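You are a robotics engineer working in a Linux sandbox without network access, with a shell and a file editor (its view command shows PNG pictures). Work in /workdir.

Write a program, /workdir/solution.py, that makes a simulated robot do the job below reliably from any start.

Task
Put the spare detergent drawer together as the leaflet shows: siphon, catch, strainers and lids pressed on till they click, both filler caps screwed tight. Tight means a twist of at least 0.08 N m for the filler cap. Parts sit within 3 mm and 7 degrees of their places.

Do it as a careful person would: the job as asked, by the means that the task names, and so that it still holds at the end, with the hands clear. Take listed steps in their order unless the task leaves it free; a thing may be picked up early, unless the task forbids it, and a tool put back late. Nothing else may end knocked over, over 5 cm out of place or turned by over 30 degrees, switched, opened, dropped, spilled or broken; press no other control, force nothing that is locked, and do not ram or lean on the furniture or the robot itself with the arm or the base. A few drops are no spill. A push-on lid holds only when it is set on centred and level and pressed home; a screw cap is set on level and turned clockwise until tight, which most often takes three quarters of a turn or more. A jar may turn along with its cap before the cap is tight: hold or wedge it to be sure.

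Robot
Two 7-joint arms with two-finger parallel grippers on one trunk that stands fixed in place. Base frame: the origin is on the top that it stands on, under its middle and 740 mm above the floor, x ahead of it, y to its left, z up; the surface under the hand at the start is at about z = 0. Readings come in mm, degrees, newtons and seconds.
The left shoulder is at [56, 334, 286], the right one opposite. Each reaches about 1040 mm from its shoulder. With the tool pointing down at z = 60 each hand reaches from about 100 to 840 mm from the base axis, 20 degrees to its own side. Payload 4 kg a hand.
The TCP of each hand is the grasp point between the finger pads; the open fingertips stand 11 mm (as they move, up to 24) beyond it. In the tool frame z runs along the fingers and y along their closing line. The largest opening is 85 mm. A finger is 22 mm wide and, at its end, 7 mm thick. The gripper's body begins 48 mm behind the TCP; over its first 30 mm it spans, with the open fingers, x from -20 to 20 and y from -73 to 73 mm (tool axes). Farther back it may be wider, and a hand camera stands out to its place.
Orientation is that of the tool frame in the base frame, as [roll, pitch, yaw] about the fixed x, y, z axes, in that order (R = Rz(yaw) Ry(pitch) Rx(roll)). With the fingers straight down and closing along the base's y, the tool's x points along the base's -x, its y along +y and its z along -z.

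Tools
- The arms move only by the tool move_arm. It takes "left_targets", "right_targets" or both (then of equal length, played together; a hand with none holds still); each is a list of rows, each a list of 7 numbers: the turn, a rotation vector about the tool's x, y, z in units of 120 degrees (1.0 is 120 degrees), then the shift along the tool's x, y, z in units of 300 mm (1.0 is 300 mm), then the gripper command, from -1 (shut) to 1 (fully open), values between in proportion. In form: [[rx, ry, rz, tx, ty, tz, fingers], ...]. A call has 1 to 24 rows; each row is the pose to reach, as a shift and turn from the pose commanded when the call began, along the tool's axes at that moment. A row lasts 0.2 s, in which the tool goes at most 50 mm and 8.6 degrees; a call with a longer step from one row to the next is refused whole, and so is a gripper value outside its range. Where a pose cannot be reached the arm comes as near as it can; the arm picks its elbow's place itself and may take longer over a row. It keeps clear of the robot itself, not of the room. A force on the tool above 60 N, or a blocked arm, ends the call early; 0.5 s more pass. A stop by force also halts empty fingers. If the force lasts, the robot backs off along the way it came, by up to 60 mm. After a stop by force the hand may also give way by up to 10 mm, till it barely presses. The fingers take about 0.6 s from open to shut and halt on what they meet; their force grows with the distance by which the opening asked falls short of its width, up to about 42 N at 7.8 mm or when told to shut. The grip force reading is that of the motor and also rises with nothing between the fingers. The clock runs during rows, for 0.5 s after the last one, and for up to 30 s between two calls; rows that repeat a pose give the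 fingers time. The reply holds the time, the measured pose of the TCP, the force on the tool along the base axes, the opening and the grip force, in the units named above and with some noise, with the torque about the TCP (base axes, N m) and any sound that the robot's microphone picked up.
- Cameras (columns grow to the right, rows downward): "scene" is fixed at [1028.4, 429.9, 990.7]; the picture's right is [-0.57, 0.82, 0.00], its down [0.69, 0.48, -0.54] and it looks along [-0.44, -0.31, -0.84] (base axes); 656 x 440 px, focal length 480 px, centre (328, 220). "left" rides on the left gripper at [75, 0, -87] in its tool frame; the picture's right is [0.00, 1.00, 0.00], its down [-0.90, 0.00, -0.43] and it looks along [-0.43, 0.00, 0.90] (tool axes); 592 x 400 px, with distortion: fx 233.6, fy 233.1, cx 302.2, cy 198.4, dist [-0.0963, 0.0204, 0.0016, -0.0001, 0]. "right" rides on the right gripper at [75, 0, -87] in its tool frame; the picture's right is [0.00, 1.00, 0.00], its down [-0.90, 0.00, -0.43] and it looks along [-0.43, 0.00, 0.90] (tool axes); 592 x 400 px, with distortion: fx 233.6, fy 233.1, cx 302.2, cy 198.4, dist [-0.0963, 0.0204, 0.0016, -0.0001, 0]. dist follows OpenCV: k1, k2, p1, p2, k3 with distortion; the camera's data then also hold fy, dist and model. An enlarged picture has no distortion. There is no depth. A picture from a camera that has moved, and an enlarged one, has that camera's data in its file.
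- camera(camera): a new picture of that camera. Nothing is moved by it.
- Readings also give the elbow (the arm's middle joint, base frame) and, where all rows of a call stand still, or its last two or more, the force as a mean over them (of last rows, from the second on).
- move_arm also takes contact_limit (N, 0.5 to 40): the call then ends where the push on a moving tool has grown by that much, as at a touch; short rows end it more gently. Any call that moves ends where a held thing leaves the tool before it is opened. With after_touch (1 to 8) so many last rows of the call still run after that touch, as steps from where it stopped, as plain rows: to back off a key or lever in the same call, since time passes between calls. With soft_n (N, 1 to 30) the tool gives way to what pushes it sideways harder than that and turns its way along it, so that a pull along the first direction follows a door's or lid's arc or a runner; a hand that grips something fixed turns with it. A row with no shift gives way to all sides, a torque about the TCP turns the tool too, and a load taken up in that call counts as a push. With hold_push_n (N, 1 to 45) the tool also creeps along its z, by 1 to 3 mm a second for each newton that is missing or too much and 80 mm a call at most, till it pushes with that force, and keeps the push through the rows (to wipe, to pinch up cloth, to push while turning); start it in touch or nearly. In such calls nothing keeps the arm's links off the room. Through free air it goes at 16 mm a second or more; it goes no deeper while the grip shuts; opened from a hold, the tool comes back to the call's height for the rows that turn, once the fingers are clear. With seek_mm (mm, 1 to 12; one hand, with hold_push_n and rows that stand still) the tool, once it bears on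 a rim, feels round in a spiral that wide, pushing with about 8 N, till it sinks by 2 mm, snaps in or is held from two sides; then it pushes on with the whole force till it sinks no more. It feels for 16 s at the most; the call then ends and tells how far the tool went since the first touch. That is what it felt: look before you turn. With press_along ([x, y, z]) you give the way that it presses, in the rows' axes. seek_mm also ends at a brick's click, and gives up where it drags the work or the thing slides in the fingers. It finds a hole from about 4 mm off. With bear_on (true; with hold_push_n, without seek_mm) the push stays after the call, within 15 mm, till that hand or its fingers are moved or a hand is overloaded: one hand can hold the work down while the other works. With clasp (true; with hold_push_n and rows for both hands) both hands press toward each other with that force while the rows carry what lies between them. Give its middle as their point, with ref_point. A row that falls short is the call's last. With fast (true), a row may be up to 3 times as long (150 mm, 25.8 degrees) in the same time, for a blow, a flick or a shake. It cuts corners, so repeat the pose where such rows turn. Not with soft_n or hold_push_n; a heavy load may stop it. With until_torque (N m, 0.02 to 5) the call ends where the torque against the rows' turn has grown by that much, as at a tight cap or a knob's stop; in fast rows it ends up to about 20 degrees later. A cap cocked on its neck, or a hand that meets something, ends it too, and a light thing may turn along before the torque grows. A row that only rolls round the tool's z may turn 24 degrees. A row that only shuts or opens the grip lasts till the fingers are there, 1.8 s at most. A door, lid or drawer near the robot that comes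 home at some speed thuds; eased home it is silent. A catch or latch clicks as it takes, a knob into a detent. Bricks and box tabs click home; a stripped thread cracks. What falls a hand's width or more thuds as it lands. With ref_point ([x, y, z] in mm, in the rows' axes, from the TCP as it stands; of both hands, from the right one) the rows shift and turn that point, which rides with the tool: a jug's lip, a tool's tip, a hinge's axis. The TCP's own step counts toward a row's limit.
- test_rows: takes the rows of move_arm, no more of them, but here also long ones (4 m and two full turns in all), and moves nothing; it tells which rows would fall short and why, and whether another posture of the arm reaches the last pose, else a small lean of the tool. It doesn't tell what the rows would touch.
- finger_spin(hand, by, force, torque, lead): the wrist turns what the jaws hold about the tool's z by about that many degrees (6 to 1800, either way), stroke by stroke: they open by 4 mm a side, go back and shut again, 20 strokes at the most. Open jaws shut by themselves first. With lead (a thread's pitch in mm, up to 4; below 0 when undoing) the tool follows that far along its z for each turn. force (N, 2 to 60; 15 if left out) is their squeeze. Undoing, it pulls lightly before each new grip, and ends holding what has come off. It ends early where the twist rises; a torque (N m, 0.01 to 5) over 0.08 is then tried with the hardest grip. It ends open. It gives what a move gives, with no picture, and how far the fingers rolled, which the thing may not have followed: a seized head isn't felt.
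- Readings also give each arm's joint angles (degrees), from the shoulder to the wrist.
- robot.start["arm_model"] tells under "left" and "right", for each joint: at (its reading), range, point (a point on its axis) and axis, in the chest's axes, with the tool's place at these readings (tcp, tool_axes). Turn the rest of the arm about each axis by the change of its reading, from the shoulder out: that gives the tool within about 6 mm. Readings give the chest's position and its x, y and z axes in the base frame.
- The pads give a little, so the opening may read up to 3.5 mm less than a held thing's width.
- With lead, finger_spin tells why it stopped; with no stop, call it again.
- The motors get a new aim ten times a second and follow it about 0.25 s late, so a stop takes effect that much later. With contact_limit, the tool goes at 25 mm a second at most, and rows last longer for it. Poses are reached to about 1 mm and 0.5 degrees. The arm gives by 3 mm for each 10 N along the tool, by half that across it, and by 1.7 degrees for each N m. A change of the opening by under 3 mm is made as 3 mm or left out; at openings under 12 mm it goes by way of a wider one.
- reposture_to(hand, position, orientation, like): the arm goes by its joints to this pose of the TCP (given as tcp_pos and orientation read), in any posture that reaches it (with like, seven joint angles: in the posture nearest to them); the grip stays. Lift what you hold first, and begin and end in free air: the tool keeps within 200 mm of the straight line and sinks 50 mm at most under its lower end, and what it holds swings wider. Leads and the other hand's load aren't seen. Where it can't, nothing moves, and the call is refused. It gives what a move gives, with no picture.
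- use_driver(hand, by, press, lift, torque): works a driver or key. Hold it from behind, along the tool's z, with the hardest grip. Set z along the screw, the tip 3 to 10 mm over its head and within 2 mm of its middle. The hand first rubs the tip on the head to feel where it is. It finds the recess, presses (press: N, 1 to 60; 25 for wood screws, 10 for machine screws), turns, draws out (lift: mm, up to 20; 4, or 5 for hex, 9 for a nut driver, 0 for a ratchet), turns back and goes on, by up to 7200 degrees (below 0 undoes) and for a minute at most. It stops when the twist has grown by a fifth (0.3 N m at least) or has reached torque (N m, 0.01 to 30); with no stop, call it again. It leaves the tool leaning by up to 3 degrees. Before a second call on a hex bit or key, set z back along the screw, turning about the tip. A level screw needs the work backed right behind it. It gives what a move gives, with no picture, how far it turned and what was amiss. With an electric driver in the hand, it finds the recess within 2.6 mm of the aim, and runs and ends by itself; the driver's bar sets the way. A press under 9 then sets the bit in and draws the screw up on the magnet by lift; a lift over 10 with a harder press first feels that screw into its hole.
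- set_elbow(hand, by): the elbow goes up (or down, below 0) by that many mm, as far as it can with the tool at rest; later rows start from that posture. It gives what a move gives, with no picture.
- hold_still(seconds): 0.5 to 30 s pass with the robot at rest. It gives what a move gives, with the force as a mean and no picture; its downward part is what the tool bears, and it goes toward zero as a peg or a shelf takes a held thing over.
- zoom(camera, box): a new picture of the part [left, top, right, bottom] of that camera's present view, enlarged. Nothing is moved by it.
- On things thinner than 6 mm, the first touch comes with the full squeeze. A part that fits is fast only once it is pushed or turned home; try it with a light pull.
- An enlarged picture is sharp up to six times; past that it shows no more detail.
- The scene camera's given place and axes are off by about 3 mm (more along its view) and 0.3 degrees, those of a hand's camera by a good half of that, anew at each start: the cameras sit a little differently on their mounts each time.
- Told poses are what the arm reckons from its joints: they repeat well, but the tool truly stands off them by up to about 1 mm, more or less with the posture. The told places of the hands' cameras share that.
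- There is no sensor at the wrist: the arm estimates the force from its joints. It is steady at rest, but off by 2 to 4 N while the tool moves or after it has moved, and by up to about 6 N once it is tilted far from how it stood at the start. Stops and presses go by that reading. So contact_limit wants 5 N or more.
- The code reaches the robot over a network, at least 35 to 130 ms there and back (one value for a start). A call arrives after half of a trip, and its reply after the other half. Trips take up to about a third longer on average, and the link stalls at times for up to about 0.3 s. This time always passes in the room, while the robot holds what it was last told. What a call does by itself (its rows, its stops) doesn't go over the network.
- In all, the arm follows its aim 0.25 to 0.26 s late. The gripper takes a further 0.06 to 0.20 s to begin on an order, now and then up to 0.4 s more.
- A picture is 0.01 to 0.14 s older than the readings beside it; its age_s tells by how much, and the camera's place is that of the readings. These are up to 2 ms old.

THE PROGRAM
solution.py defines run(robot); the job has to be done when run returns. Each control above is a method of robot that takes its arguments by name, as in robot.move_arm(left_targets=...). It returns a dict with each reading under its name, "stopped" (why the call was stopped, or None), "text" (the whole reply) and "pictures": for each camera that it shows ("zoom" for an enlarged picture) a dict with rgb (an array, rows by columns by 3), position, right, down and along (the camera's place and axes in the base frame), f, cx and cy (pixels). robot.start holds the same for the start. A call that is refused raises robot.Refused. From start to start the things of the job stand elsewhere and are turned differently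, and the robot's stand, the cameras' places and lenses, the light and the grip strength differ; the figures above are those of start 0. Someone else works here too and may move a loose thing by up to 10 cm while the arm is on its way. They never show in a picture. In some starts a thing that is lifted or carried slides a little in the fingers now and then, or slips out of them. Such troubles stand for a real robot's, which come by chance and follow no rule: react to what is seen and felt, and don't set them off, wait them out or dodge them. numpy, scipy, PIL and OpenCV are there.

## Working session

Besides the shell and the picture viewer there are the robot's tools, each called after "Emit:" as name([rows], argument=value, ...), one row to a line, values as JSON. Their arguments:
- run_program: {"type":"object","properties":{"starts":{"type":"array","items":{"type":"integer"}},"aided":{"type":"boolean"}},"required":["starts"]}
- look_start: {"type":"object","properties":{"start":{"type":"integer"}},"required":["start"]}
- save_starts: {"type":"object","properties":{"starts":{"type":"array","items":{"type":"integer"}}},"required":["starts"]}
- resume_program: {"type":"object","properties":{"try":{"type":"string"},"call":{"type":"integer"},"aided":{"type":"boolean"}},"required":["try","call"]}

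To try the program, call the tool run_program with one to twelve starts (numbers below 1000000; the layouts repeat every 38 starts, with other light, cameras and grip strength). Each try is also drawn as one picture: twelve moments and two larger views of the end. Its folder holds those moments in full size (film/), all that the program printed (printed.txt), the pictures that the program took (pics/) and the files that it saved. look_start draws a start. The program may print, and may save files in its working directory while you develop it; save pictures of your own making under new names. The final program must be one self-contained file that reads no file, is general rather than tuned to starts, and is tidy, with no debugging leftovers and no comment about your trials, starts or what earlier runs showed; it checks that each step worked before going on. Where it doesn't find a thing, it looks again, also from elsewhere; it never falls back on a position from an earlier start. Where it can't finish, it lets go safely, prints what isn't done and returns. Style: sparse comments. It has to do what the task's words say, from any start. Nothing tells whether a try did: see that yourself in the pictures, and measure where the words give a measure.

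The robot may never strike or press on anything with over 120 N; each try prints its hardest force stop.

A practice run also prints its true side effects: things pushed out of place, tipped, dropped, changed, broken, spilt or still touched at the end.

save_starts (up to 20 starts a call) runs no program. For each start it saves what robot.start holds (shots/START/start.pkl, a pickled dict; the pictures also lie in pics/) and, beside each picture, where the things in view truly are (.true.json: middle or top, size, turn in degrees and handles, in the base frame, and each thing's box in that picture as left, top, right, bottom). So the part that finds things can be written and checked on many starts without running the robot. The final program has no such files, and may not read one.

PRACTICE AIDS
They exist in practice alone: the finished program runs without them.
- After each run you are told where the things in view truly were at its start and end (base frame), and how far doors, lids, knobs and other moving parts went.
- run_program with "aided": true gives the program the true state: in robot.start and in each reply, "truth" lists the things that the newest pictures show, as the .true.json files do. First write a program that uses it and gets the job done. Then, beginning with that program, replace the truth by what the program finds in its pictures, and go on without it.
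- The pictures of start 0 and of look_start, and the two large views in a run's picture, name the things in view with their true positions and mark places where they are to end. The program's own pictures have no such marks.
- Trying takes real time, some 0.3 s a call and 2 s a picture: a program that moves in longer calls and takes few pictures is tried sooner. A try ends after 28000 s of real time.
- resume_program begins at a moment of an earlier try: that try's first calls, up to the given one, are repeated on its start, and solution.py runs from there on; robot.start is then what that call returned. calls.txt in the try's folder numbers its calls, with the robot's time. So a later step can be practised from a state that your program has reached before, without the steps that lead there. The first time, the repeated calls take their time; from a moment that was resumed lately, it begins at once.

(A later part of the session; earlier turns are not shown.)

```bash
cd /workdir && export OPENBLAS_NUM_THREADS=1; python3 - <<'E'
import sys; sys.path.insert(0,'dev')
from sub import *
sub('src/f_plan.py',"""        lids = [t for t in room.things if t.base is thing and not t.kind.is_small]
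        obstacles, slack = room.obstacles(thing, *lids), 0 if""","""        obstacles, slack = room.obstacles(thing), 0 if""",
"""        q = q[hand.arm.room(q) > 10]
""","""        q = np.clip(q, hand.arm.limits[:, 0] + 12, hand.arm.limits[:, 1] - 12)
""")
between('src/i_job.py','    def hideouts(self','    def recover','''    def vessels_near(self, point):
        """The tanks and the tray that a small part may have fallen into from a point, the likeliest first."""
        vessels = [t for t in self.things if t.kind.is_vessel and (t.fast or t is self.tray) and t.distance(point) < 60]
        return sorted(vessels, key=lambda t: t.distance(point) + 20 * (t is self.tray))

''')
sub('src/i_job.py',"""            part.gripped, part.looks, part.hideouts = None, 0, self.hideouts(part)
""","""            part.gripped, part.looks, part.hideouts = None, 0, self.vessels_near(part.last_seen)
        if part.tumbled and part.base is None and part.mishaps % 4 == 0:
            part.forget()
""",
"if not part.known and part.looks > 15 and part.hideouts:","if not part.known and part.looks > 15 and part.hideouts and part.is_pourable:",
"        elif vessel := self.vessel_round(part, part.T):","        elif part.is_pourable and (vessel := self.vessel_round(part, part.T)):",
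"leg = planner.has_room(stood, 0) and planner.carry(stood)","leg = planner.failures < 2 and planner.has_room(stood, 0) and planner.carry(stood)")
sub('src/b_parts.py',"""        self.base = self.local = self.gripped =""","""        self.is_pourable = kind.is_small and joint != 'screw'  # the tanks stay in once their lids are on
        self.base = self.local = self.gripped =""")
E
awk 'length>120{print FILENAME": "FNR}' src/*.py; python3 /tmp/t3.py | head -8; cat dev/fake.py
```

```text
#88 insert powder flap
054_start7 88 right q [ 55.8  47.9 -36.8  39.6   5.7 111.5 168. ] [179.6 174.8 335.1] gaps obst [15.4] other [20.] wall [276.2] low [304.8]
686
   [  7.  -1.  -3.  54.   1. 105. 163.] [ 416. -273.  609.] gap [15.4] [120.] 2 0.1s
   [ 11.  -2.  -5.  62.   4.  83. 163.] [ 488. -227.  619.] gap [15.4] [120.] 2 0.1s
   [ 19.  -9.  -9.  42.   1.  94. 163.] [ 362. -160.  779.] gap [15.4] [120.] 1 0.0s
   [  4.  -1. -31.  39.   1.  99. 163.] [ 380. -109.  729.] gap [15.4] [120.] 1 0.0s
   [ 23.   4. -15.  39.   2. 105. 163.] [387. -92. 672.] gap [15.4] [120.] 1 0.0s
# offline kinematic stand-in for smoke tests: python3 dev/fake.py LAYOUT [dev files]
import sys,os
exec(open('/workdir/dev/lib.py').read())
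COL={'tray':(160,155,140),'flap':(45,105,170),'catch':(200,110,40),'siphon':(50,140,70),'strainer':(185,183,175),'filler':(190,188,180),'detergent':(40,95,165),'softener':(190,105,125),'front':(105,135,95),'leaflet':(175,172,158),'block':(170,135,85)}
MESH=Shape([lathe([(17.5,8),(17.5,34)])],step=50)
HOLE={n:Shape([lathe([(d,-.3),(d,1)])],step=50) for n,d in((60,10.3),(48,8.3),(16,25.5))}
def faces(solid):
    if not hasattr(solid,'F'):
        solid.F=[]
        for pl in solid.planes:
            P=solid.points[np.abs(solid.points@pl[:3]+pl[3]+solid.radius)<.02]+pl[:3]*solid.radius
            if len(P)<3: continue
            c=P.mean(0); u=unit(P[0]-c); v=np.cross(pl[:3],u); P=P[np.argsort(np.arctan2((P-c)@v,(P-c)@u))]
            solid.F.append((P+unit(P-c)*solid.radius*1.2,pl[:3]))
    return solid.F
def render(C,f,cx,cy,items,size=(592,399)):
    W,H=size; img=np.full((H,W,3),100.,np.float32); zb=np.zeros((H,W),np.float32); back=inverse(C)
    U,V=np.meshgrid((np.arange(W,dtype=np.float32)+.5-cx)/f,(np.arange(H,dtype=np.float32)+.5-cy)/f)
    for shape,T,col in items:
        M=back@T; c=apply(M,shape.middle)
        if c[2]<-shape.reach: continue
        for s in shape.solids:
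            for P,n in faces(s):
                Q=apply(M,P); m=M[:3,:3]@n; d=m@Q[0]
                if d>=0 or Q[:,2].max()<8: continue
                if Q[:,2].min()<8:
                    R=[]
                    for a,b in zip(Q,np.roll(Q,-1,0)):
                        if a[2]>=8: R.append(a)
                        if (a[2]>=8)!=(b[2]>=8): R.append(a+(b-a)*(8-a[2])/(b[2]-a[2]))
                    Q=np.array(R)
                p=np.clip(Q[:,:2]/Q[:,2:]*f+(cx-.5,cy-.5),-3e4,3e4); lo=np.maximum(p.min(0),0).astype(int); hi=np.minimum(p.max(0)+2,size).astype(int)
                if (hi<=lo).any(): continue
                k=np.zeros((hi[1]-lo[1],hi[0]-lo[0]),np.uint8); cv2.fillConvexPoly(k,((p-lo)*16).astype(np.int32),1,8,4)
                sl=slice(lo[1],hi[1]),slice(lo[0],hi[0]); iz=(m[0]*U[sl]+m[1]*V[sl]+m[2])/d; k=(k>0)&(iz>zb[sl])
                zb[sl][k]=iz[k]; img[sl][k]=np.array(col)*(.8+.2*(T[:3,:3]@n)@(.4,.5,.77))*(.8+.2*min(apply(T,P)[:,2].mean()/30,1))*1.15
    return np.clip(cv2.GaussianBlur(img,(0,0),.8)+np.random.normal(size=img.shape),0,255).astype(np.uint8)
class Fake:
    class Refused(Exception): pass
    def __init__(s,i,events=()):
        i,mirror=i%38,i>=38
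        s.start=pickle.load(open(f'/workdir/shots/{i}/start.pkl','rb')); s.t=0; s.n=0; s.events=dict(events); s.grabs=0; s.lifts=0
        s.H={n:Hand(s,n) for n in('left','right')}; s.H['left'].other=s.H['right']; s.H['right'].other=s.H['left']
        s.leaflet,s.tray,s.block,s.parts=the_things(); s.TT=TT=truth_of(i)
        if mirror:
            for t in TT: t['centre'][1]*=-1; t['yaw']=180-t['yaw']
        from_truth(TT,s.leaflet,s.tray,s.parts)
        for b in TT:
            if b['name']=='catch block': s.block.put(pose(turn(Z,b['yaw']),np.r_[b['centre'][:2],0]))
        s.all=[t for t in [s.leaflet,s.tray,s.block]+s.parts if t.known]
        for t in s.parts:
            if not t.known: t.put(shifted(t.kind.rests[0],s.tray.middle*(1,1,0))); s.free(t); s.all.append(t)
        s.room=Room(list(s.H.values()),s.leaflet,[])
        for h in s.H.values(): h.off=h.T@inverse(h.arm.forward(h.q)[2][0]); h.held=None
    def reply(s,stopped=None,**k):
        r=dict(time=s.t,stopped=stopped,text='',pictures={},**k)
        for n,h in s.H.items(): r.update({n+'_orientation':Rotation.from_matrix(h.T[:3,:3]).as_euler('xyz',degrees=True),n+'_tcp_pos':h.T[:3,3].copy(),n+'_joint angles':h.q.copy(),n+'_force':[0,0,0],n+'_moment':[0,0,getattr(h,'twist',0)],n+'_opening':h.opening})
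        return r
    def zoom(s,camera,box):
        p=s.start['pictures'][camera]; s.t+=.1
        items=[(t.shape,t.T,next(c for k,c in COL.items() if k in t.name)) for t in s.all]
        items=[i for i,t in zip(items,s.all) if 'strainer' not in t.name]+[x for t in s.all if 'strainer' in t.name for x in((t.kind.coloured,t.T,COL['strainer']),(MESH,t.T,(70,70,72)))]
        items+=[(HOLE[round(t.shape.high[2])],t.T,(25,25,25)) for t in s.all if t.kind.turns>4]
        for h in s.H.values(): items+=[(pad_shape(int(h.opening)),h.T,(30,30,30))]+[(a,b,(150,150,150)) for a,b in h.blockers()[1:]]+[(Shape(finger_shape(int(h.opening)).solids[4:],step=200),h.T,(30,30,30))]
        C=View(p).told if camera=='scene' else s.H[camera].T@CAMERA
        b=np.array(box,float).reshape(2,2); K=np.array([[p['f'],0,p['cx']],[0,p['f'],p['cy']],[0,0,1]])
        n=cv2.undistortPoints(b[:,None],K,np.array(p.get('dist',[0.]*5)))[:,0]; f=592/(n[1,0]-n[0,0]); cx,cy=(296,199.5)-n.mean(0)*f
        r=s.reply(); r['pictures']={'zoom':dict(rgb=render(C,f,cx,cy,items),position=C[:3,3],right=C[:3,0],down=C[:3,1],along=C[:3,2],f=f,cx=cx,cy=cy)}; return r
    def seat_of(s,t):
        for p in s.parts:
            if p.kind is t.kind and (p.parent is s.tray or p.parent.fast):
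                o=(inverse(p.home)@t.T)[:3,3]
                if np.hypot(*o[:2])<8 and o[2]<p.entry+5 and t.T[2,2]>.98: return p,o
        return None,None
    def fall(s,t):
        t.put(pose(turn(Z,np.random.uniform(360)),np.r_[t.middle[:2],0])@t.kind.rests[np.random.randint(len(t.kind.rests))]); s.free(t)
    def free(s,t):
        T=t.T
        for r in range(0,300,2):
            a=np.random.uniform(7); t.put(shifted(T,r*np.array([np.cos(a),np.sin(a),0])))
            if all(t.shape.boxes.at(t.T).gap(o.shape.boxes.at(o.T))[0]>15 for o in s.all if o is not t) and t.middle[0]>120: return
    def bump(s,h):
        body=gripper_boxes(int(h.opening),0.).at(h.T); body=Boxes(body.poses,body.half,0.)
        for t in s.all:
            if t is not h.held and not(t.kind.turns>4 and np.linalg.norm(t.middle-h.T[:3,3])<50) and body.gap(t.shape.boxes.at(t.T))[0]<-1.5: print('   BUMP',h.name,t.name,s.t)
    def near_body(s,h,q):
        g=gripper_boxes(int(h.opening)).at(h.arm.forward(q)[2]); o=h.other; b=o.arm.links(o.q[None])[0]
        return np.minimum(g.gap(s.room.fixtures)-9,(h.arm.links(q)[0]+g).gap(Boxes(b.poses[0],b.half,b.margin))+5)
    def move_arm(s,left_targets=None,right_targets=None,**k):
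        h=s.H['left' if left_targets else 'right']; rows=np.array(left_targets or right_targets); T0=h.T; stop=None; heard={}; last=np.zeros(7)
        for r in rows:
            if np.linalg.norm(r[3:6]-last[3:6])*300>50.01 or np.linalg.norm(r[:3]-last[:3])*120>(24 if not r[:2].any() and not r[3:6].any() else 8.61): raise s.Refused('step')
            last=r; T=T0@pose(Rotation.from_rotvec(r[:3]*120,degrees=True).as_matrix(),r[3:6]*300); s.t+=.2
            q,ok=h.arm.follow(h.q,T[None],6)
            if not ok[0] or h.arm.room(q)[0]<0: q,ok=h.arm.follow(np.clip(q,h.arm.limits[:,0]+8,h.arm.limits[:,1]-8),T[None],6)
            if not ok[0] or h.arm.room(q)[0]<0 or s.near_body(h,q)[0]<min(0,s.near_body(h,h.q[None])[0]-.5): print('   short',h.name,ok,h.arm.room(q),s.near_body(h,q)); break
            h.q,h.T=q[0],T
            if h.held is not None and h.held.base is h and h.held is not s.tray:
                p,o=s.seat_of(h.held); floor=p is not None and (0 if (np.abs(o[:2])<np.add(p.play,1)).all() or o[2]<p.entry-3 else p.entry)
                depth=(floor-o[2]) if p is not None else -lowest(h.held.shape.boxes.at(h.held.T))[0]-(1 if h.held.kind.turns<5 else 2)
                if depth>.3: h.T=shifted(h.T,depth*Z); stop='the force on the tool changed by as much as was asked'; break
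        s.t+=.5; want=(rows[-1,6]+1)*42.5
        if 'hold_push_n' in k and h.held is not None and k['hold_push_n']>19 and not getattr(s.seat_of(h.held)[0],'snapped',1-(s.seat_of(h.held)[0] is not None)): heard={'heard':'snap'}; s.seat_of(h.held)[0].snapped=1
        h.twist=getattr(h,'twist',0)+.2 if 'hold_push_n' in k else 0
        if h.held is not None and want>h.opening+1: s.release(h)
        if h.held is None:
            if want<h.opening-1:
                for t in s.all:
                    L=apply(inverse(h.T)@t.T,t.shape.at); tip=fingertip(h.opening)
                    L=L[(np.abs(L[:,0])<11)&(L[:,2]<tip)&(L[:,2]>tip-38)&(np.abs(L[:,1])<h.opening/2+1)]
                    if len(L)>1:
                        w=t.kind.grasps.widths; h.held=t; h.opening=float(w[np.abs(w-h.opening+8).argmin()])-.5
                        if not t.fast: t.put(t.T,h)
                        elif 'flap' in t.name: s.tray.put(s.tray.T,h)
                        break
            if h.held is None: h.opening=want
        if h.held is None and h.T[2,3]<130:
            for t in s.parts:
                if t.known and not t.fast and t.base is None and np.linalg.norm(t.middle-h.T[:3,3])<90 and not getattr(t,'near',0):
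                    t.near=1; s.grabs+=1
                    if s.events.get(f'move{s.grabs}'): t.put(shifted(t.T,[40,40,0])); s.free(t); print('   MOVED',t.name)
        s.bump(h)
        return s.reply(stop,**heard)
    def release(s,h):
        t,h.held=h.held,None
        if s.tray.base is h: s.tray.put(s.tray.T)
        if t is None or t.base is not h: return
        p,o=s.seat_of(t) if t is not s.tray else (None,0)
        if h.other.held is t: t.put(t.T,h.other)
        elif p is not None and o[2]<3:
            if p is not t: t.base,t.local=p.base,p.local; t=p
            t.put(t.home,t.parent); t.fast=True
        elif lowest(t.shape.boxes.at(t.T))[0]<3: t.put(t.T)
        else: print('   DROP',t.name,o); s.fall(t)
    def finger_spin(s,hand,**k):
        h=s.H[hand]; s.release(h); h.opening=51.; s.t+=20; return s.reply('the twist at the wrist rose',**{'fingers rolled':100})
    def hold_still(s,seconds): s.t+=seconds; return s.reply()
    def reposture_to(s,hand,position,orientation,like):
        h=s.H[hand]; nb=s.near_body(h,np.linspace(h.q,like,20))
        if nb.min()<min(0,nb[0]-.5) or np.abs(h.q-like).max()>60 and np.random.uniform()<.1: raise s.Refused('no way %.0f'%nb.min())
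        s.t+=np.abs(h.q-like).max()/20+.8; h.q=np.array(like); h.T=pose(Rotation.from_euler('xyz',orientation,degrees=True).as_matrix(),position)
        if h.held is not None:
            s.lifts+=1
            if s.events.get(f'slip{s.lifts}'): t,h.held=h.held,None; h.opening=0.; s.fall(t); print('   SLIP',t.name); return s.reply('the held thing left the tool')
        return s.reply()
if __name__=='__main__':
    lay=int(sys.argv[1]); R=Fake(lay,[(a,1) for a in sys.argv[2:] if not a.endswith('.py')]); W=types.SimpleNamespace(Hand=Hand)
    code=[open(f).read() for f in sys.argv[2:] if f.endswith('.py')]
    os.makedirs(f'/tmp/f{lay}',exist_ok=True); os.chdir(f'/tmp/f{lay}')
    for c in code: exec(c)
    np.random.seed(lay)
    if 'fast' in sys.argv: exec(open('/workdir/dev/fast.py').read())
    run(R); print(lay,'time',round(R.t),'cpu',round(time.process_time()),'not in:',[p.name for p in R.parts if not p.fast])
```

```bash
cd /workdir && export OPENBLAS_NUM_THREADS=1; cat dev/fast.py; time python3 dev/fake.py 7 fast 2>&1 | tail
```

```text
# truth in place of vision, for planning tests
def _true(t,near=None):
    if t.name in('tray','leaflet','block'): return getattr(R,t.name).T
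    same=[p for p in R.parts if p.shape.reach==t.shape.reach]
    at=t.middle if t.known else t.last_seen
    p=min(same,key=lambda p:np.linalg.norm(p.middle-at)+(1000*p.fast if not t.fast and t.base is None else 0))
    if not t.known: return p.T
    S=p.T@t.kind.symmetries; T=S[angle_between(S,t.T).argmin()]
    return T
def _survey(self):
    for h in self.hands: h.set_fingers(85); h.feel(shifted(h.T,max(420-h.T[2,3],0)*Z))
    for a,b in zip([self.leaflet,self.tray,self.block]+self.parts,[R.leaflet,R.tray,R.block]+R.parts):
        if b.known: a.put(b.T); a.trust=1.; self.room.take_in(a)
    for b in R.TT:
        if b['name']=='dish brush': self.room.clutter.append(Shape([block(*b['size'])]).boxes.at(pose(turn(Z,b['yaw']),b['centre'])))
    for a,b in itertools.combinations(self.parts,2):
        if a.kind is b.kind and (a.middle-b.middle)@(a.home-b.home)[:3,3]<0: a.local,b.local=b.local,a.local
def _scan2(self,hand,whole,things,*a):
    for t in things: t.put(_true(t))
def _measure(self,t,*a,**k):
    F=Fit(_true(t),.9); F.worth=.9
    if np.linalg.norm(apply(F.T,t.shape.middle)-t.middle)>8: F.worth=F.score=0
    return F
def _search(self,wanted,*a,**k):
    for t in wanted: t.put(_true(t)); t.trust=1.
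Job.survey=_survey; Job.scan=_scan2; Job.measure=Job.identify=_measure; Job.search=_search
Job.is_reversed=lambda *a: False
Job.check_load=lambda self,h: h.load.put(_true(h.load),h)
Job.check_drawer=lambda self,h,p: self.tray.put(R.tray.T)
Hand.look=lambda self,p=None: None
def dump(job): pass
The drawer is put together.
7 time 433 cpu 22 not in: []
real	0m21.657s
user	0m21.391s
sys	0m0.260s
```

```bash
cd /workdir && export OPENBLAS_NUM_THREADS=1; cat > dev/fuzz.py <<'E'
# planning fuzz on the stand-in: python3 dev/fuzz.py SEED [v]
import sys,collections,traceback
__name__='fuzz'
exec(open('/workdir/dev/fake.py').read())
seed=int(sys.argv[1]); np.random.seed(seed); rng=np.random.default_rng(seed)
R=Fake(int(rng.integers(76)),[(f'slip{n}',1) for n in rng.integers(1,40,2)]+[(f'move{n}',1) for n in rng.integers(1,13,1)])
for t in R.parts:
    if rng.uniform()<.5: t.put(twisted(t.T,np.r_[rng.normal(0,15,2),0,0,0,rng.uniform(-3.2,3.2)],t.middle)); R.free(t)
os.makedirs(f'/tmp/fz{seed%8}',exist_ok=True); os.chdir(f'/tmp/fz{seed%8}')
if 'v' in sys.argv: exec(open('/workdir/dev/spy.py').read()); log=lambda *a:print(round(R.t),*a); _dump=dump
exec(open('/workdir/dev/fast.py').read())
def roam(self,centre,radius,heights,n):
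    spots=table_grid(40)+10*Z; spots=spots[np.min([np.linalg.norm(spots-h.arm.shoulder,axis=1) for h in self.hands],0)<1050]
    for _ in range(n):
        w=1/(1+(np.linalg.norm(spots-centre-np.r_[rng.normal(0,radius*.6,2),0],axis=1)/150)**4)
        hand,T,q=self.lookout(spots,w,heights)
        with contextlib.suppress(Trouble): self.travel(hand,T,q)
def survey(self): _survey(self); roam(self,self.tray.middle,450,(330,440),int(rng.integers(1,5)))
def search(self,wanted,centre,radius,heights,views): roam(self,centre,radius,heights,int(rng.integers(1,3))); _search(self,wanted)
Job.survey=survey; Job.search=search
C=collections.Counter(); _r=Job.recover
def recover(self,p):
    e=sys.exc_info()[1]
    if 'slipped' not in str(e): C[p.name.split(' of ')[0]+': '+str(e)[:48]]+=1
    return _r(self,p)
Job.recover=recover
import io
out=io.StringIO()
with contextlib.redirect_stdout(sys.stdout if 'v' in sys.argv else out): run(R)
L=out.getvalue().split('\n'); bad=[p.name for p in R.parts if not p.fast]
print(seed,'FAIL' if bad else 'ok',round(R.t),[l for l in L if 'Stopped' in l],dict(C),list({l.strip().rsplit(' ',1)[0] for l in L if 'BUMP' in l or 'DROP' in l}))
E
time python3 dev/fuzz.py 1; python3 dev/build.py dev/spy.py dev/e9.py; cp -r src /tmp/src_055; (SRC=/tmp/src_055 nohup sh -c 'seq 2 241 | xargs -P2 -n1 timeout 400 python3 dev/fuzz.py' > /tmp/fuzz1.txt 2>&1 &)
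```

```text
1 ok 508 [] {'drawer front: the drawer front is no longer where it was': 1} []
real	0m25.556s
user	0m25.275s
sys	0m0.272s
```

Emit:
run_program(starts=[505,506,507,508,509,510,511,512,513,514,515,516])

```text
start 505: the program ran to its end; ended at 868 s after 639 calls; force stops 0; side effects: none; picture: runs/055_start505/film.png
truly, at the start (base frame, mm): detergent drawer tray middle [263.0, -230.0, 23.0], turned -87.0 degrees; powder flap middle [369.0, -13.0, 32.0], turned 79.0 degrees; drawer front middle [425.0, -350.0, 37.0], turned -100.0 degrees; detergent tank middle [222.0, -76.0, 30.0], turned -94.0 degrees; softener tank middle [249.0, -445.0, 30.0], turned -101.0 degrees; siphon cap middle [516.0, -558.0, 11.0], turned 116.0 degrees; release catch middle [46.0, 84.0, 9.0], turned 139.0 degrees; strainer middle [424.0, -37.0, 9.0], turned -47.0 degrees; detergent tank lid middle [211.0, 65.0, 11.0], turned 74.0 degrees; filler cap middle [460.0, 40.0, 8.0], turned 5.0 degrees; strainer middle [320.0, -366.0, 9.0], turned -55.0 degrees; softener tank lid middle [19.0, -495.0, 11.0], turned 150.0 degrees; filler cap middle [122.0, -630.0, 8.0], turned 109.0 degrees; leaflet middle [592.0, -213.0, 133.0], turned -94.0 degrees; plastic cup middle [598.0, -870.0, 50.0], turned -90.0 degrees; catch block middle [378.0, 80.0, 9.0], turned -90.0 degrees
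truly, at the end (base frame, mm): detergent drawer tray middle [260.0, -237.0, 23.0], turned -91.0 degrees; powder flap middle [258.0, -236.0, 36.0], turned 89.0 degrees; drawer front middle [145.0, -235.0, 38.0], turned -91.0 degrees; detergent tank middle [270.0, -180.0, 34.0], turned -91.0 degrees; softener tank middle [241.0, -293.0, 34.0], turned -92.0 degrees; siphon cap middle [339.0, -294.0, 36.0], turned -1.0 degrees; release catch middle [357.0, -239.0, 45.0], turned -91.0 degrees; strainer middle [270.0, -180.0, 32.0], turned -76.0 degrees; detergent tank lid middle [270.0, -180.0, 69.0], turned 89.0 degrees; filler cap middle [270.0, -180.0, 78.0], turned 168.0 degrees; strainer middle [241.0, -293.0, 32.0], turned -2.0 degrees; softener tank lid middle [241.0, -293.0, 69.0], turned -92.0 degrees; filler cap middle [241.0, -293.0, 78.0], turned 46.0 degrees; catch block middle [378.0, 80.0, 9.0], turned -90.0 degrees
The drawer is put together.

start 506: the program ran to its end; ended at 762 s after 600 calls; force stops 0; side effects: none; picture: runs/055_start506/film.png
truly, at the start (base frame, mm): detergent drawer tray middle [331.0, 112.0, 23.0], turned -93.0 degrees; powder flap middle [341.0, 340.0, 32.0], turned 63.0 degrees; drawer front middle [418.0, -116.0, 37.0], turned -79.0 degrees; detergent tank middle [275.0, 250.0, 30.0], turned -87.0 degrees; softener tank middle [172.0, -56.0, 30.0], turned 89.0 degrees; siphon cap middle [278.0, -266.0, 11.0], turned 150.0 degrees; release catch middle [249.0, 447.0, 9.0], turned -109.0 degrees; strainer middle [98.0, 152.0, 9.0], turned 152.0 degrees; detergent tank lid middle [427.0, 523.0, 11.0], turned 100.0 degrees; filler cap middle [220.0, 541.0, 8.0], turned 30.0 degrees; strainer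 middle [325.0, -71.0, 9.0], turned 84.0 degrees; softener tank lid middle [271.0, -188.0, 11.0], turned 92.0 degrees; filler cap middle [119.0, -210.0, 8.0], turned -44.0 degrees; catch block middle [428.0, 430.0, 9.0], turned -90.0 degrees; leaflet middle [623.0, 126.0, 133.0], turned -76.0 degrees; dish brush middle [648.0, 630.0, 20.0], turned -82.0 degrees
truly, at the end (base frame, mm): detergent drawer tray middle [326.0, 111.0, 23.0], turned -103.0 degrees; powder flap middle [324.0, 111.0, 36.0], turned 77.0 degrees; drawer front middle [214.0, 137.0, 38.0], turned -103.0 degrees; detergent tank middle [346.0, 164.0, 34.0], turned -103.0 degrees; softener tank middle [296.0, 60.0, 34.0], turned 77.0 degrees; siphon cap middle [392.0, 38.0, 36.0], turned -13.0 degrees; release catch middle [421.0, 89.0, 45.0], turned -102.0 degrees; detergent tank lid middle [346.0, 164.0, 69.0], turned 77.0 degrees; filler cap middle [346.0, 164.0, 78.0], turned 40.0 degrees; softener tank lid middle [296.0, 60.0, 69.0], turned 77.0 degrees; filler cap middle [296.0, 60.0, 78.0], turned 153.0 degrees; catch block middle [428.0, 430.0, 9.0], turned -90.0 degrees; dish brush middle [648.0, 630.0, 20.0], turned -82.0 degrees; leaflet middle [623.0, 126.0, 133.0], turned -76.0 degrees
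The drawer is put together.

start 507: the program ran to its end; ended at 1039 s after 753 calls; force stops 0; side effects: none; picture: runs/055_start507/film.png
truly, at the start (base frame, mm): detergent drawer tray middle [289.0, 324.0, 23.0], turned -86.0 degrees; powder flap middle [403.0, 512.0, 32.0], turned -100.0 degrees; drawer front middle [413.0, 72.0, 37.0], turned 101.0 degrees; detergent tank middle [296.0, 608.0, 30.0], turned -156.0 degrees; softener tank middle [284.0, 58.0, 30.0], turned 78.0 degrees; siphon cap middle [60.0, 100.0, 11.0], turned -55.0 degrees; release catch middle [310.0, 455.0, 9.0], turned 91.0 degrees; strainer middle [200.0, 503.0, 9.0], turned -110.0 degrees; detergent tank lid middle [103.0, 582.0, 11.0], turned 14.0 degrees; filler cap middle [492.0, 557.0, 8.0], turned -53.0 degrees; strainer middle [304.0, 186.0, 9.0], turned -44.0 degrees; softener tank lid middle [430.0, -102.0, 11.0], turned 104.0 degrees; filler cap middle [127.0, 13.0, 8.0], turned 4.0 degrees; catch block middle [428.0, 630.0, 9.0], turned -90.0 degrees; leaflet middle [623.0, 263.0, 133.0], turned -82.0 degrees
truly, at the end (base frame, mm): detergent drawer tray middle [296.0, 330.0, 23.0], turned -92.0 degrees; powder flap middle [294.0, 331.0, 36.0], turned 88.0 degrees; drawer front middle [180.0, 335.0, 38.0], turned -92.0 degrees; detergent tank middle [306.0, 386.0, 34.0], turned -92.0 degrees; softener tank middle [276.0, 274.0, 34.0], turned 88.0 degrees; siphon cap middle [374.0, 271.0, 36.0], turned -21.0 degrees; release catch middle [393.0, 327.0, 45.0], turned -92.0 degrees; strainer middle [306.0, 386.0, 32.0], turned 88.0 degrees; detergent tank lid middle [306.0, 386.0, 69.0], turned -92.0 degrees; filler cap middle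 [306.0, 386.0, 78.0], turned 109.0 degrees; strainer middle [276.0, 274.0, 32.0], turned -85.0 degrees; softener tank lid middle [276.0, 274.0, 69.0], turned 88.0 degrees; filler cap middle [276.0, 274.0, 78.0], turned 173.0 degrees; catch block middle [428.0, 630.0, 9.0], turned -90.0 degrees
The drawer is put together.

start 508: the program ran to its end; ended at 815 s after 610 calls; force stops 0; side effects: none; picture: runs/055_start508/film.png
truly, at the start (base frame, mm): detergent drawer tray middle [312.0, -32.0, 23.0], turned -92.0 degrees; powder flap middle [86.0, -34.0, 32.0], turned -174.0 degrees; drawer front middle [506.0, -402.0, 37.0], turned 82.0 degrees; detergent tank middle [320.0, 111.0, 30.0], turned -88.0 degrees; softener tank middle [225.0, -184.0, 30.0], turned 110.0 degrees; siphon cap middle [388.0, -185.0, 11.0], turned 143.0 degrees; release catch middle [259.0, 295.0, 9.0], turned 153.0 degrees; strainer middle [311.0, 375.0, 9.0], turned -78.0 degrees; detergent tank lid middle [276.0, 222.0, 11.0], turned -84.0 degrees; filler cap middle [590.0, 253.0, 8.0], turned 180.0 degrees; strainer middle [383.0, -254.0, 9.0], turned 93.0 degrees; softener tank lid middle [277.0, -330.0, 11.0], turned -107.0 degrees; filler cap middle [405.0, -457.0, 8.0], turned 69.0 degrees; leaflet middle [567.0, -64.0, 133.0], turned -92.0 degrees; catch block middle [428.0, 280.0, 9.0], turned -90.0 degrees
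truly, at the end (base frame, mm): detergent drawer tray middle [313.0, -29.0, 23.0], turned -97.0 degrees; powder flap middle [311.0, -28.0, 36.0], turned -97.0 degrees; drawer front middle [198.0, -13.0, 38.0], turned -97.0 degrees; detergent tank middle [328.0, 26.0, 34.0], turned -98.0 degrees; softener tank middle [288.0, -82.0, 34.0], turned 82.0 degrees; siphon cap middle [385.0, -95.0, 36.0], turned 172.0 degrees; release catch middle [409.0, -41.0, 45.0], turned 82.0 degrees; strainer middle [328.0, 26.0, 32.0], turned 172.0 degrees; detergent tank lid middle [328.0, 26.0, 69.0], turned -98.0 degrees; filler cap middle [328.0, 26.0, 78.0], turned -53.0 degrees; strainer middle [288.0, -82.0, 32.0], turned -99.0 degrees; softener tank lid middle [288.0, -82.0, 69.0], turned -98.0 degrees; filler cap middle [288.0, -82.0, 78.0], turned -88.0 degrees; catch block middle [428.0, 280.0, 9.0], turned -90.0 degrees; leaflet middle [567.0, -64.0, 133.0], turned -92.0 degrees; dish brush middle [648.0, 480.0, 20.0], turned -82.0 degrees
The drawer is put together.

start 509: the program ran to its end; ended at 1163 s after 765 calls; force stops 0; side effects: none; picture: runs/055_start509/film.png
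truly, at the start (base frame, mm): detergent drawer tray middle [284.0, 306.0, 23.0], turned -101.0 degrees; powder flap middle [442.0, 492.0, 32.0], turned -68.0 degrees; drawer front middle [459.0, 178.0, 37.0], turned 101.0 degrees; detergent tank middle [305.0, 453.0, 30.0], turned -89.0 degrees; softener tank middle [239.0, 99.0, 30.0], turned 166.0 degrees; siphon cap middle [78.0, 93.0, 11.0], turned 175.0 degrees; release catch middle [522.0, 569.0, 9.0], turned -126.0 degrees; strainer middle [326.0, 612.0, 9.0], turned 171.0 degrees; detergent tank lid middle [63.0, 541.0, 11.0], turned -151.0 degrees; filler cap middle [240.0, 688.0, 8.0], turned -169.0 degrees; strainer middle [99.0, 217.0, 9.0], turned 62.0 degrees; softener tank lid middle [486.0, -34.0, 11.0], turned -127.0 degrees; filler cap middle [359.0, 77.0, 8.0], turned 69.0 degrees; catch block middle [428.0, 630.0, 9.0], turned -90.0 degrees; leaflet middle [623.0, 292.0, 133.0], turned -89.0 degrees; dish brush middle [648.0, 830.0, 20.0], turned -82.0 degrees
truly, at the end (base frame, mm): detergent drawer tray middle [287.0, 304.0, 23.0], turned -104.0 degrees; powder flap middle [285.0, 305.0, 36.0], turned -104.0 degrees; drawer front middle [260.0, -41.0, 37.0], turned 180.0 degrees; detergent tank middle [308.0, 357.0, 34.0], turned -104.0 degrees; softener tank middle [255.0, 254.0, 34.0], turned 75.0 degrees; siphon cap middle [351.0, 230.0, 36.0], turned 68.0 degrees; release catch middle [381.0, 281.0, 45.0], turned -104.0 degrees; strainer middle [308.0, 357.0, 32.0], turned 76.0 degrees; detergent tank lid middle [308.0, 357.0, 69.0], turned 76.0 degrees; filler cap middle [308.0, 357.0, 78.0], turned -49.0 degrees; softener tank lid middle [255.0, 254.0, 69.0], turned -105.0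 degrees; filler cap middle [255.0, 254.0, 78.0], turned -125.0 degrees
Stopped: the right hand has no free way.
Not done: drawer front.

start 510: the program ran to its end; ended at 904 s after 653 calls; force stops 0; side effects: none; picture: runs/055_start510/film.png
truly, at the start (base frame, mm): detergent drawer tray middle [296.0, -173.0, 23.0], turned -87.0 degrees; powder flap middle [261.0, 140.0, 32.0], turned -27.0 degrees; drawer front middle [397.0, -555.0, 37.0], turned 13.0 degrees; detergent tank middle [316.0, -33.0, 30.0], turned 92.0 degrees; softener tank middle [326.0, -352.0, 30.0], turned -32.0 degrees; siphon cap middle [277.0, -472.0, 11.0], turned -137.0 degrees; release catch middle [629.0, 53.0, 9.0], turned 140.0 degrees; strainer middle [61.0, -177.0, 9.0], turned 87.0 degrees; detergent tank lid middle [352.0, 51.0, 11.0], turned -87.0 degrees; filler cap middle [220.0, 208.0, 8.0], turned 102.0 degrees; strainer middle [219.0, -402.0, 9.0], turned 32.0 degrees; softener tank lid middle [78.0, -484.0, 11.0], turned -174.0 degrees; filler cap middle [444.0, -355.0, 8.0], turned 129.0 degrees; leaflet middle [600.0, -253.0, 133.0], turned -86.0 degrees; catch block middle [428.0, 130.0, 9.0], turned -90.0 degrees; dish brush middle [648.0, 330.0, 20.0], turned -82.0 degrees
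truly, at the end (base frame, mm): detergent drawer tray middle [302.0, -181.0, 23.0], turned -96.0 degrees; powder flap middle [300.0, -181.0, 36.0], turned -95.0 degrees; drawer front middle [187.0, -170.0, 38.0], turned -96.0 degrees; detergent tank middle [315.0, -126.0, 34.0], turned 84.0 degrees; softener tank middle [278.0, -236.0, 34.0], turned -96.0 degrees; siphon cap middle [376.0, -245.0, 36.0], turned 100.0 degrees; release catch middle [399.0, -191.0, 45.0], turned -94.0 degrees; detergent tank lid middle [315.0, -126.0, 69.0], turned -96.0 degrees; filler cap middle [315.0, -126.0, 78.0], turned -113.0 degrees; softener tank lid middle [278.0, -236.0, 69.0], turned -96.0 degrees; filler cap middle [278.0, -236.0, 78.0], turned 45.0 degrees; catch block middle [428.0, 130.0, 9.0], turned -90.0 degrees; dish brush middle [648.0, 330.0, 20.0], turned -82.0 degrees; leaflet middle [600.0, -253.0, 133.0], turned -86.0 degrees
The drawer is put together.

start 511: the program ran to its end; ended at 877 s after 633 calls; force stops 0; side effects: none; picture: runs/055_start511/film.png
truly, at the start (base frame, mm): detergent drawer tray middle [416.0, 171.0, 23.0], turned -129.0 degrees; powder flap middle [361.0, 578.0, 32.0], turned 139.0 degrees; drawer front middle [225.0, -100.0, 37.0], turned 55.0 degrees; detergent tank middle [336.0, 451.0, 30.0], turned 59.0 degrees; softener tank middle [246.0, 128.0, 30.0], turned -130.0 degrees; siphon cap middle [168.0, 10.0, 11.0], turned -29.0 degrees; release catch middle [516.0, 391.0, 9.0], turned 0.0 degrees; strainer middle [554.0, 604.0, 9.0], turned 41.0 degrees; detergent tank lid middle [607.0, 514.0, 11.0], turned -12.0 degrees; filler cap middle [549.0, 239.0, 8.0], turned -57.0 degrees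; strainer middle [76.0, 187.0, 9.0], turned -45.0 degrees; softener tank lid middle [122.0, 80.0, 11.0], turned -38.0 degrees; filler cap middle [131.0, -45.0, 8.0], turned 89.0 degrees; leaflet middle [557.0, -37.0, 133.0], turned -135.0 degrees
truly, at the end (base frame, mm): detergent drawer tray middle [422.0, 172.0, 23.0], turned -142.0 degrees; powder flap middle [421.0, 173.0, 36.0], turned 38.0 degrees; drawer front middle [352.0, 263.0, 38.0], turned -142.0 degrees; detergent tank middle [471.0, 200.0, 34.0], turned -143.0 degrees; softener tank middle [367.0, 151.0, 34.0], turned -143.0 degrees; siphon cap middle [427.0, 74.0, 36.0], turned 127.0 degrees; release catch middle [482.0, 95.0, 45.0], turned 38.0 degrees; strainer middle [471.0, 200.0, 32.0], turned -159.0 degrees; detergent tank lid middle [471.0, 200.0, 69.0], turned -142.0 degrees; filler cap middle [471.0, 200.0, 78.0], turned 115.0 degrees; softener tank lid middle [367.0, 151.0, 69.0], turned -143.0 degrees; filler cap middle [367.0, 151.0, 78.0], turned -68.0 degrees; leaflet middle [557.0, -37.0, 133.0], turned -135.0 degrees; catch block middle [677.0, 355.0, 9.0], turned -135.0 degrees
The drawer is put together.

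start 512: the program ran to its end; ended at 893 s after 608 calls; force stops 0; side effects: none; picture: runs/055_start512/film.png
truly, at the start (base frame, mm): detergent drawer tray middle [386.0, -166.0, 23.0], turned 106.0 degrees; powder flap middle [170.0, -101.0, 32.0], turned -156.0 degrees; drawer front middle [423.0, -390.0, 37.0], turned -90.0 degrees; detergent tank middle [314.0, 14.0, 30.0], turned 72.0 degrees; softener tank middle [311.0, -350.0, 30.0], turned -90.0 degrees; release catch middle [164.0, 75.0, 9.0], turned 74.0 degrees; strainer middle [473.0, 62.0, 9.0], turned -70.0 degrees; detergent tank lid middle [355.0, 263.0, 11.0], turned -79.0 degrees; filler cap middle [66.0, 145.0, 8.0], turned -94.0 degrees; strainer middle [221.0, -217.0, 9.0], turned 95.0 degrees; softener tank lid middle [290.0, -483.0, 11.0], turned -46.0 degrees; filler cap middle [492.0, -428.0, 8.0], turned -6.0 degrees; leaflet middle [627.0, -192.0, 133.0], turned -90.0 degrees; catch block middle [428.0, 130.0, 9.0], turned -90.0 degrees
truly, at the end (base frame, mm): detergent drawer tray middle [387.0, -167.0, 23.0], turned 100.0 degrees; powder flap middle [389.0, -166.0, 36.0], turned -80.0 degrees; drawer front middle [501.0, -147.0, 38.0], turned 100.0 degrees; detergent tank middle [389.0, -224.0, 34.0], turned 100.0 degrees; softener tank middle [395.0, -108.0, 34.0], turned -81.0 degrees; siphon cap middle [299.0, -125.0, 36.0], turned -36.0 degrees; release catch middle [292.0, -183.0, 45.0], turned -80.0 degrees; strainer middle [395.0, -108.0, 32.0], turned -156.0 degrees; detergent tank lid middle [389.0, -224.0, 69.0], turned -80.0 degrees; filler cap middle [395.0, -108.0, 78.0], turned -34.0 degrees; strainer middle [389.0, -224.0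, 32.0], turned 115.0 degrees; softener tank lid middle [395.0, -108.0, 69.0], turned 99.0 degrees; filler cap middle [389.0, -224.0, 78.0], turned -88.0 degrees; leaflet middle [627.0, -192.0, 133.0], turned -90.0 degrees; catch block middle [428.0, 130.0, 9.0], turned -90.0 degrees
The drawer is put together.

start 513: the program ran to its end; ended at 913 s after 662 calls; force stops 0; side effects: none; picture: runs/055_start513/film.png
truly, at the start (base frame, mm): detergent drawer tray middle [283.0, -342.0, 23.0], turned -90.0 degrees; powder flap middle [281.0, 60.0, 32.0], turned -60.0 degrees; drawer front middle [373.0, -540.0, 37.0], turned -90.0 degrees; detergent tank middle [131.0, -191.0, 30.0], turned 94.0 degrees; softener tank middle [28.0, -470.0, 30.0], turned 48.0 degrees; siphon cap middle [295.0, -552.0, 11.0], turned 32.0 degrees; release catch middle [48.0, -77.0, 9.0], turned -132.0 degrees; strainer middle [423.0, -139.0, 9.0], turned -36.0 degrees; detergent tank lid middle [260.0, -91.0, 11.0], turned 89.0 degrees; filler cap middle [438.0, 13.0, 8.0], turned 176.0 degrees; strainer middle [257.0, -741.0, 9.0], turned 32.0 degrees; softener tank lid middle [166.0, -607.0, 11.0], turned 96.0 degrees; filler cap middle [434.0, -557.0, 8.0], turned -143.0 degrees; leaflet middle [598.0, -401.0, 133.0], turned -90.0 degrees; dish brush middle [598.0, 180.0, 20.0], turned -82.0 degrees; catch block middle [378.0, -20.0, 9.0], turned -90.0 degrees
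truly, at the end (base frame, mm): detergent drawer tray middle [334.0, -342.0, 23.0], turned -92.0 degrees; powder flap middle [332.0, -341.0, 36.0], turned -91.0 degrees; drawer front middle [219.0, -338.0, 38.0], turned -92.0 degrees; detergent tank middle [343.0, -286.0, 34.0], turned 88.0 degrees; softener tank middle [315.0, -397.0, 34.0], turned -92.0 degrees; siphon cap middle [412.0, -401.0, 36.0], turned -48.0 degrees; release catch middle [431.0, -345.0, 45.0], turned 88.0 degrees; strainer middle [343.0, -286.0, 32.0], turned 73.0 degrees; detergent tank lid middle [343.0, -286.0, 69.0], turned 88.0 degrees; filler cap middle [343.0, -286.0, 78.0], turned -66.0 degrees; softener tank lid middle [315.0, -397.0, 69.0], turned 88.0 degrees; filler cap middle [315.0, -397.0, 78.0], turned -41.0 degrees; catch block middle [378.0, -20.0, 9.0], turned -90.0 degrees; leaflet middle [598.0, -401.0, 133.0], turned -90.0 degrees
The drawer is put together.

start 514: the program ran to its end; ended at 819 s after 586 calls; force stops 0; side effects: none; picture: runs/055_start514/film.png
truly, at the start (base frame, mm): detergent drawer tray middle [375.0, 23.0, 23.0], turned -88.0 degrees; powder flap middle [475.0, 204.0, 32.0], turned -118.0 degrees; drawer front middle [428.0, -191.0, 37.0], turned -89.0 degrees; detergent tank middle [127.0, 12.0, 30.0], turned 27.0 degrees; softener tank middle [177.0, -219.0, 30.0], turned 7.0 degrees; siphon cap middle [291.0, -106.0, 11.0], turned 26.0 degrees; release catch middle [514.0, 304.0, 9.0], turned 74.0 degrees; strainer middle [216.0, 283.0, 9.0], turned 6.0 degrees; detergent tank lid middle [299.0, 188.0, 11.0], turned -105.0 degrees; filler cap middle [329.0, 413.0, 8.0], turned -171.0 degrees; strainer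 middle [418.0, -333.0, 9.0], turned 32.0 degrees; softener tank lid middle [297.0, -256.0, 11.0], turned 171.0 degrees; filler cap middle [381.0, -433.0, 8.0], turned 52.0 degrees; catch block middle [428.0, 330.0, 9.0], turned -90.0 degrees; leaflet middle [651.0, -3.0, 133.0], turned -96.0 degrees; dish brush middle [648.0, 530.0, 20.0], turned -82.0 degrees
truly, at the end (base frame, mm): detergent drawer tray middle [375.0, 29.0, 23.0], turned -96.0 degrees; powder flap middle [373.0, 28.0, 36.0], turned -96.0 degrees; drawer front middle [261.0, 42.0, 38.0], turned -96.0 degrees; detergent tank middle [390.0, 83.0, 34.0], turned 84.0 degrees; softener tank middle [351.0, -25.0, 34.0], turned 83.0 degrees; siphon cap middle [449.0, -36.0, 36.0], turned 173.0 degrees; release catch middle [472.0, 18.0, 45.0], turned -95.0 degrees; detergent tank lid middle [390.0, 83.0, 69.0], turned -96.0 degrees; filler cap middle [390.0, 83.0, 78.0], turned -44.0 degrees; softener tank lid middle [351.0, -25.0, 69.0], turned -97.0 degrees; filler cap middle [351.0, -25.0, 78.0], turned -45.0 degrees; catch block middle [428.0, 330.0, 9.0], turned -90.0 degrees; leaflet middle [651.0, -3.0, 133.0], turned -96.0 degrees
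The drawer is put together.

start 515: the program ran to its end; ended at 946 s after 681 calls; force stops 0; side effects: none; picture: runs/055_start515/film.png
truly, at the start (base frame, mm): detergent drawer tray middle [274.0, -19.0, 23.0], turned -1.0 degrees; powder flap middle [451.0, 144.0, 32.0], turned 41.0 degrees; drawer front middle [433.0, -92.0, 37.0], turned 105.0 degrees; detergent tank middle [194.0, 168.0, 30.0], turned 78.0 degrees; softener tank middle [270.0, -229.0, 30.0], turned 22.0 degrees; siphon cap middle [323.0, -408.0, 11.0], turned 110.0 degrees; release catch middle [422.0, 44.0, 9.0], turned 175.0 degrees; strainer middle [443.0, 273.0, 9.0], turned -154.0 degrees; detergent tank lid middle [268.0, 259.0, 11.0], turned 87.0 degrees; filler cap middle [192.0, 344.0, 8.0], turned -110.0 degrees; strainer middle [412.0, -272.0, 9.0], turned 120.0 degrees; softener tank lid middle [70.0, -169.0, 11.0], turned -24.0 degrees; filler cap middle [235.0, -400.0, 8.0], turned -35.0 degrees; catch block middle [428.0, 330.0, 9.0], turned -90.0 degrees; leaflet middle [629.0, -42.0, 133.0], turned -83.0 degrees; dish brush middle [648.0, 530.0, 20.0], turned -82.0 degrees
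truly, at the end (base frame, mm): detergent drawer tray middle [281.0, -13.0, 23.0], turned -6.0 degrees; powder flap middle [281.0, -15.0, 36.0], turned -6.0 degrees; drawer front middle [269.0, -128.0, 38.0], turned -6.0 degrees; detergent tank middle [226.0, 0.0, 34.0], turned 174.0 degrees; softener tank middle [335.0, -37.0, 34.0], turned -7.0 degrees; siphon cap middle [345.0, 60.0, 36.0], turned 94.0 degrees; release catch middle [291.0, 83.0, 45.0], turned 174.0 degrees; strainer middle [226.0, 0.0, 32.0], turned -171.0 degrees; detergent tank lid middle [226.0, 0.0, 69.0], turned -6.0 degrees; filler cap middle [226.0, 0.0, 78.0], turned -26.0 degrees; softener tank lid middle [335.0, -37.0, 69.0], turned -6.0 degrees; filler cap middle [335.0, -37.0, 78.0], turned 104.0 degrees; leaflet middle [629.0, -42.0, 133.0], turned -83.0 degrees
The drawer is put together.

start 516: the program ran to its end; ended at 842 s after 598 calls; force stops 0; side effects: none; picture: runs/055_start516/film.png
truly, at the start (base frame, mm): detergent drawer tray middle [325.0, 0.0, 23.0], turned -90.0 degrees; powder flap middle [567.0, 311.0, 32.0], turned -133.0 degrees; drawer front middle [430.0, -283.0, 37.0], turned 69.0 degrees; detergent tank middle [340.0, 144.0, 30.0], turned -93.0 degrees; softener tank middle [370.0, -137.0, 30.0], turned 100.0 degrees; siphon cap middle [240.0, -363.0, 11.0], turned 154.0 degrees; release catch middle [266.0, 350.0, 9.0], turned 96.0 degrees; strainer middle [481.0, 51.0, 9.0], turned 169.0 degrees; detergent tank lid middle [252.0, 229.0, 11.0], turned 92.0 degrees; filler cap middle [407.0, 265.0, 8.0], turned 31.0 degrees; strainer middle [495.0, -122.0, 9.0], turned -53.0 degrees; softener tank lid middle [202.0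, -255.0, 11.0], turned -75.0 degrees; filler cap middle [226.0, -451.0, 8.0], turned -166.0 degrees; leaflet middle [636.0, -37.0, 133.0], turned -91.0 degrees; catch block middle [428.0, 330.0, 9.0], turned -90.0 degrees; dish brush middle [648.0, 530.0, 20.0], turned -82.0 degrees
truly, at the end (base frame, mm): detergent drawer tray middle [335.0, -6.0, 23.0], turned -96.0 degrees; powder flap middle [334.0, -5.0, 36.0], turned -96.0 degrees; drawer front middle [221.0, 7.0, 38.0], turned -96.0 degrees; detergent tank middle [349.0, 49.0, 34.0], turned -96.0 degrees; softener tank middle [311.0, -60.0, 34.0], turned 83.0 degrees; siphon cap middle [409.0, -70.0, 36.0], turned -96.0 degrees; release catch middle [432.0, -16.0, 45.0], turned 85.0 degrees; strainer middle [349.0, 49.0, 32.0], turned 83.0 degrees; detergent tank lid middle [349.0, 49.0, 69.0], turned 84.0 degrees; filler cap middle [349.0, 49.0, 78.0], turned 175.0 degrees; strainer middle [311.0, -60.0, 32.0], turned 84.0 degrees; softener tank lid middle [311.0, -60.0, 69.0], turned -96.0 degrees; filler cap middle [311.0, -60.0, 78.0], turned -38.0 degrees; catch block middle [428.0, 330.0, 9.0], turned -90.0 degrees; dish brush middle [648.0, 530.0, 20.0], turned -82.0 degrees; leaflet middle [636.0, -37.0, 133.0], turned -91.0 degrees
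The drawer is put together.
```

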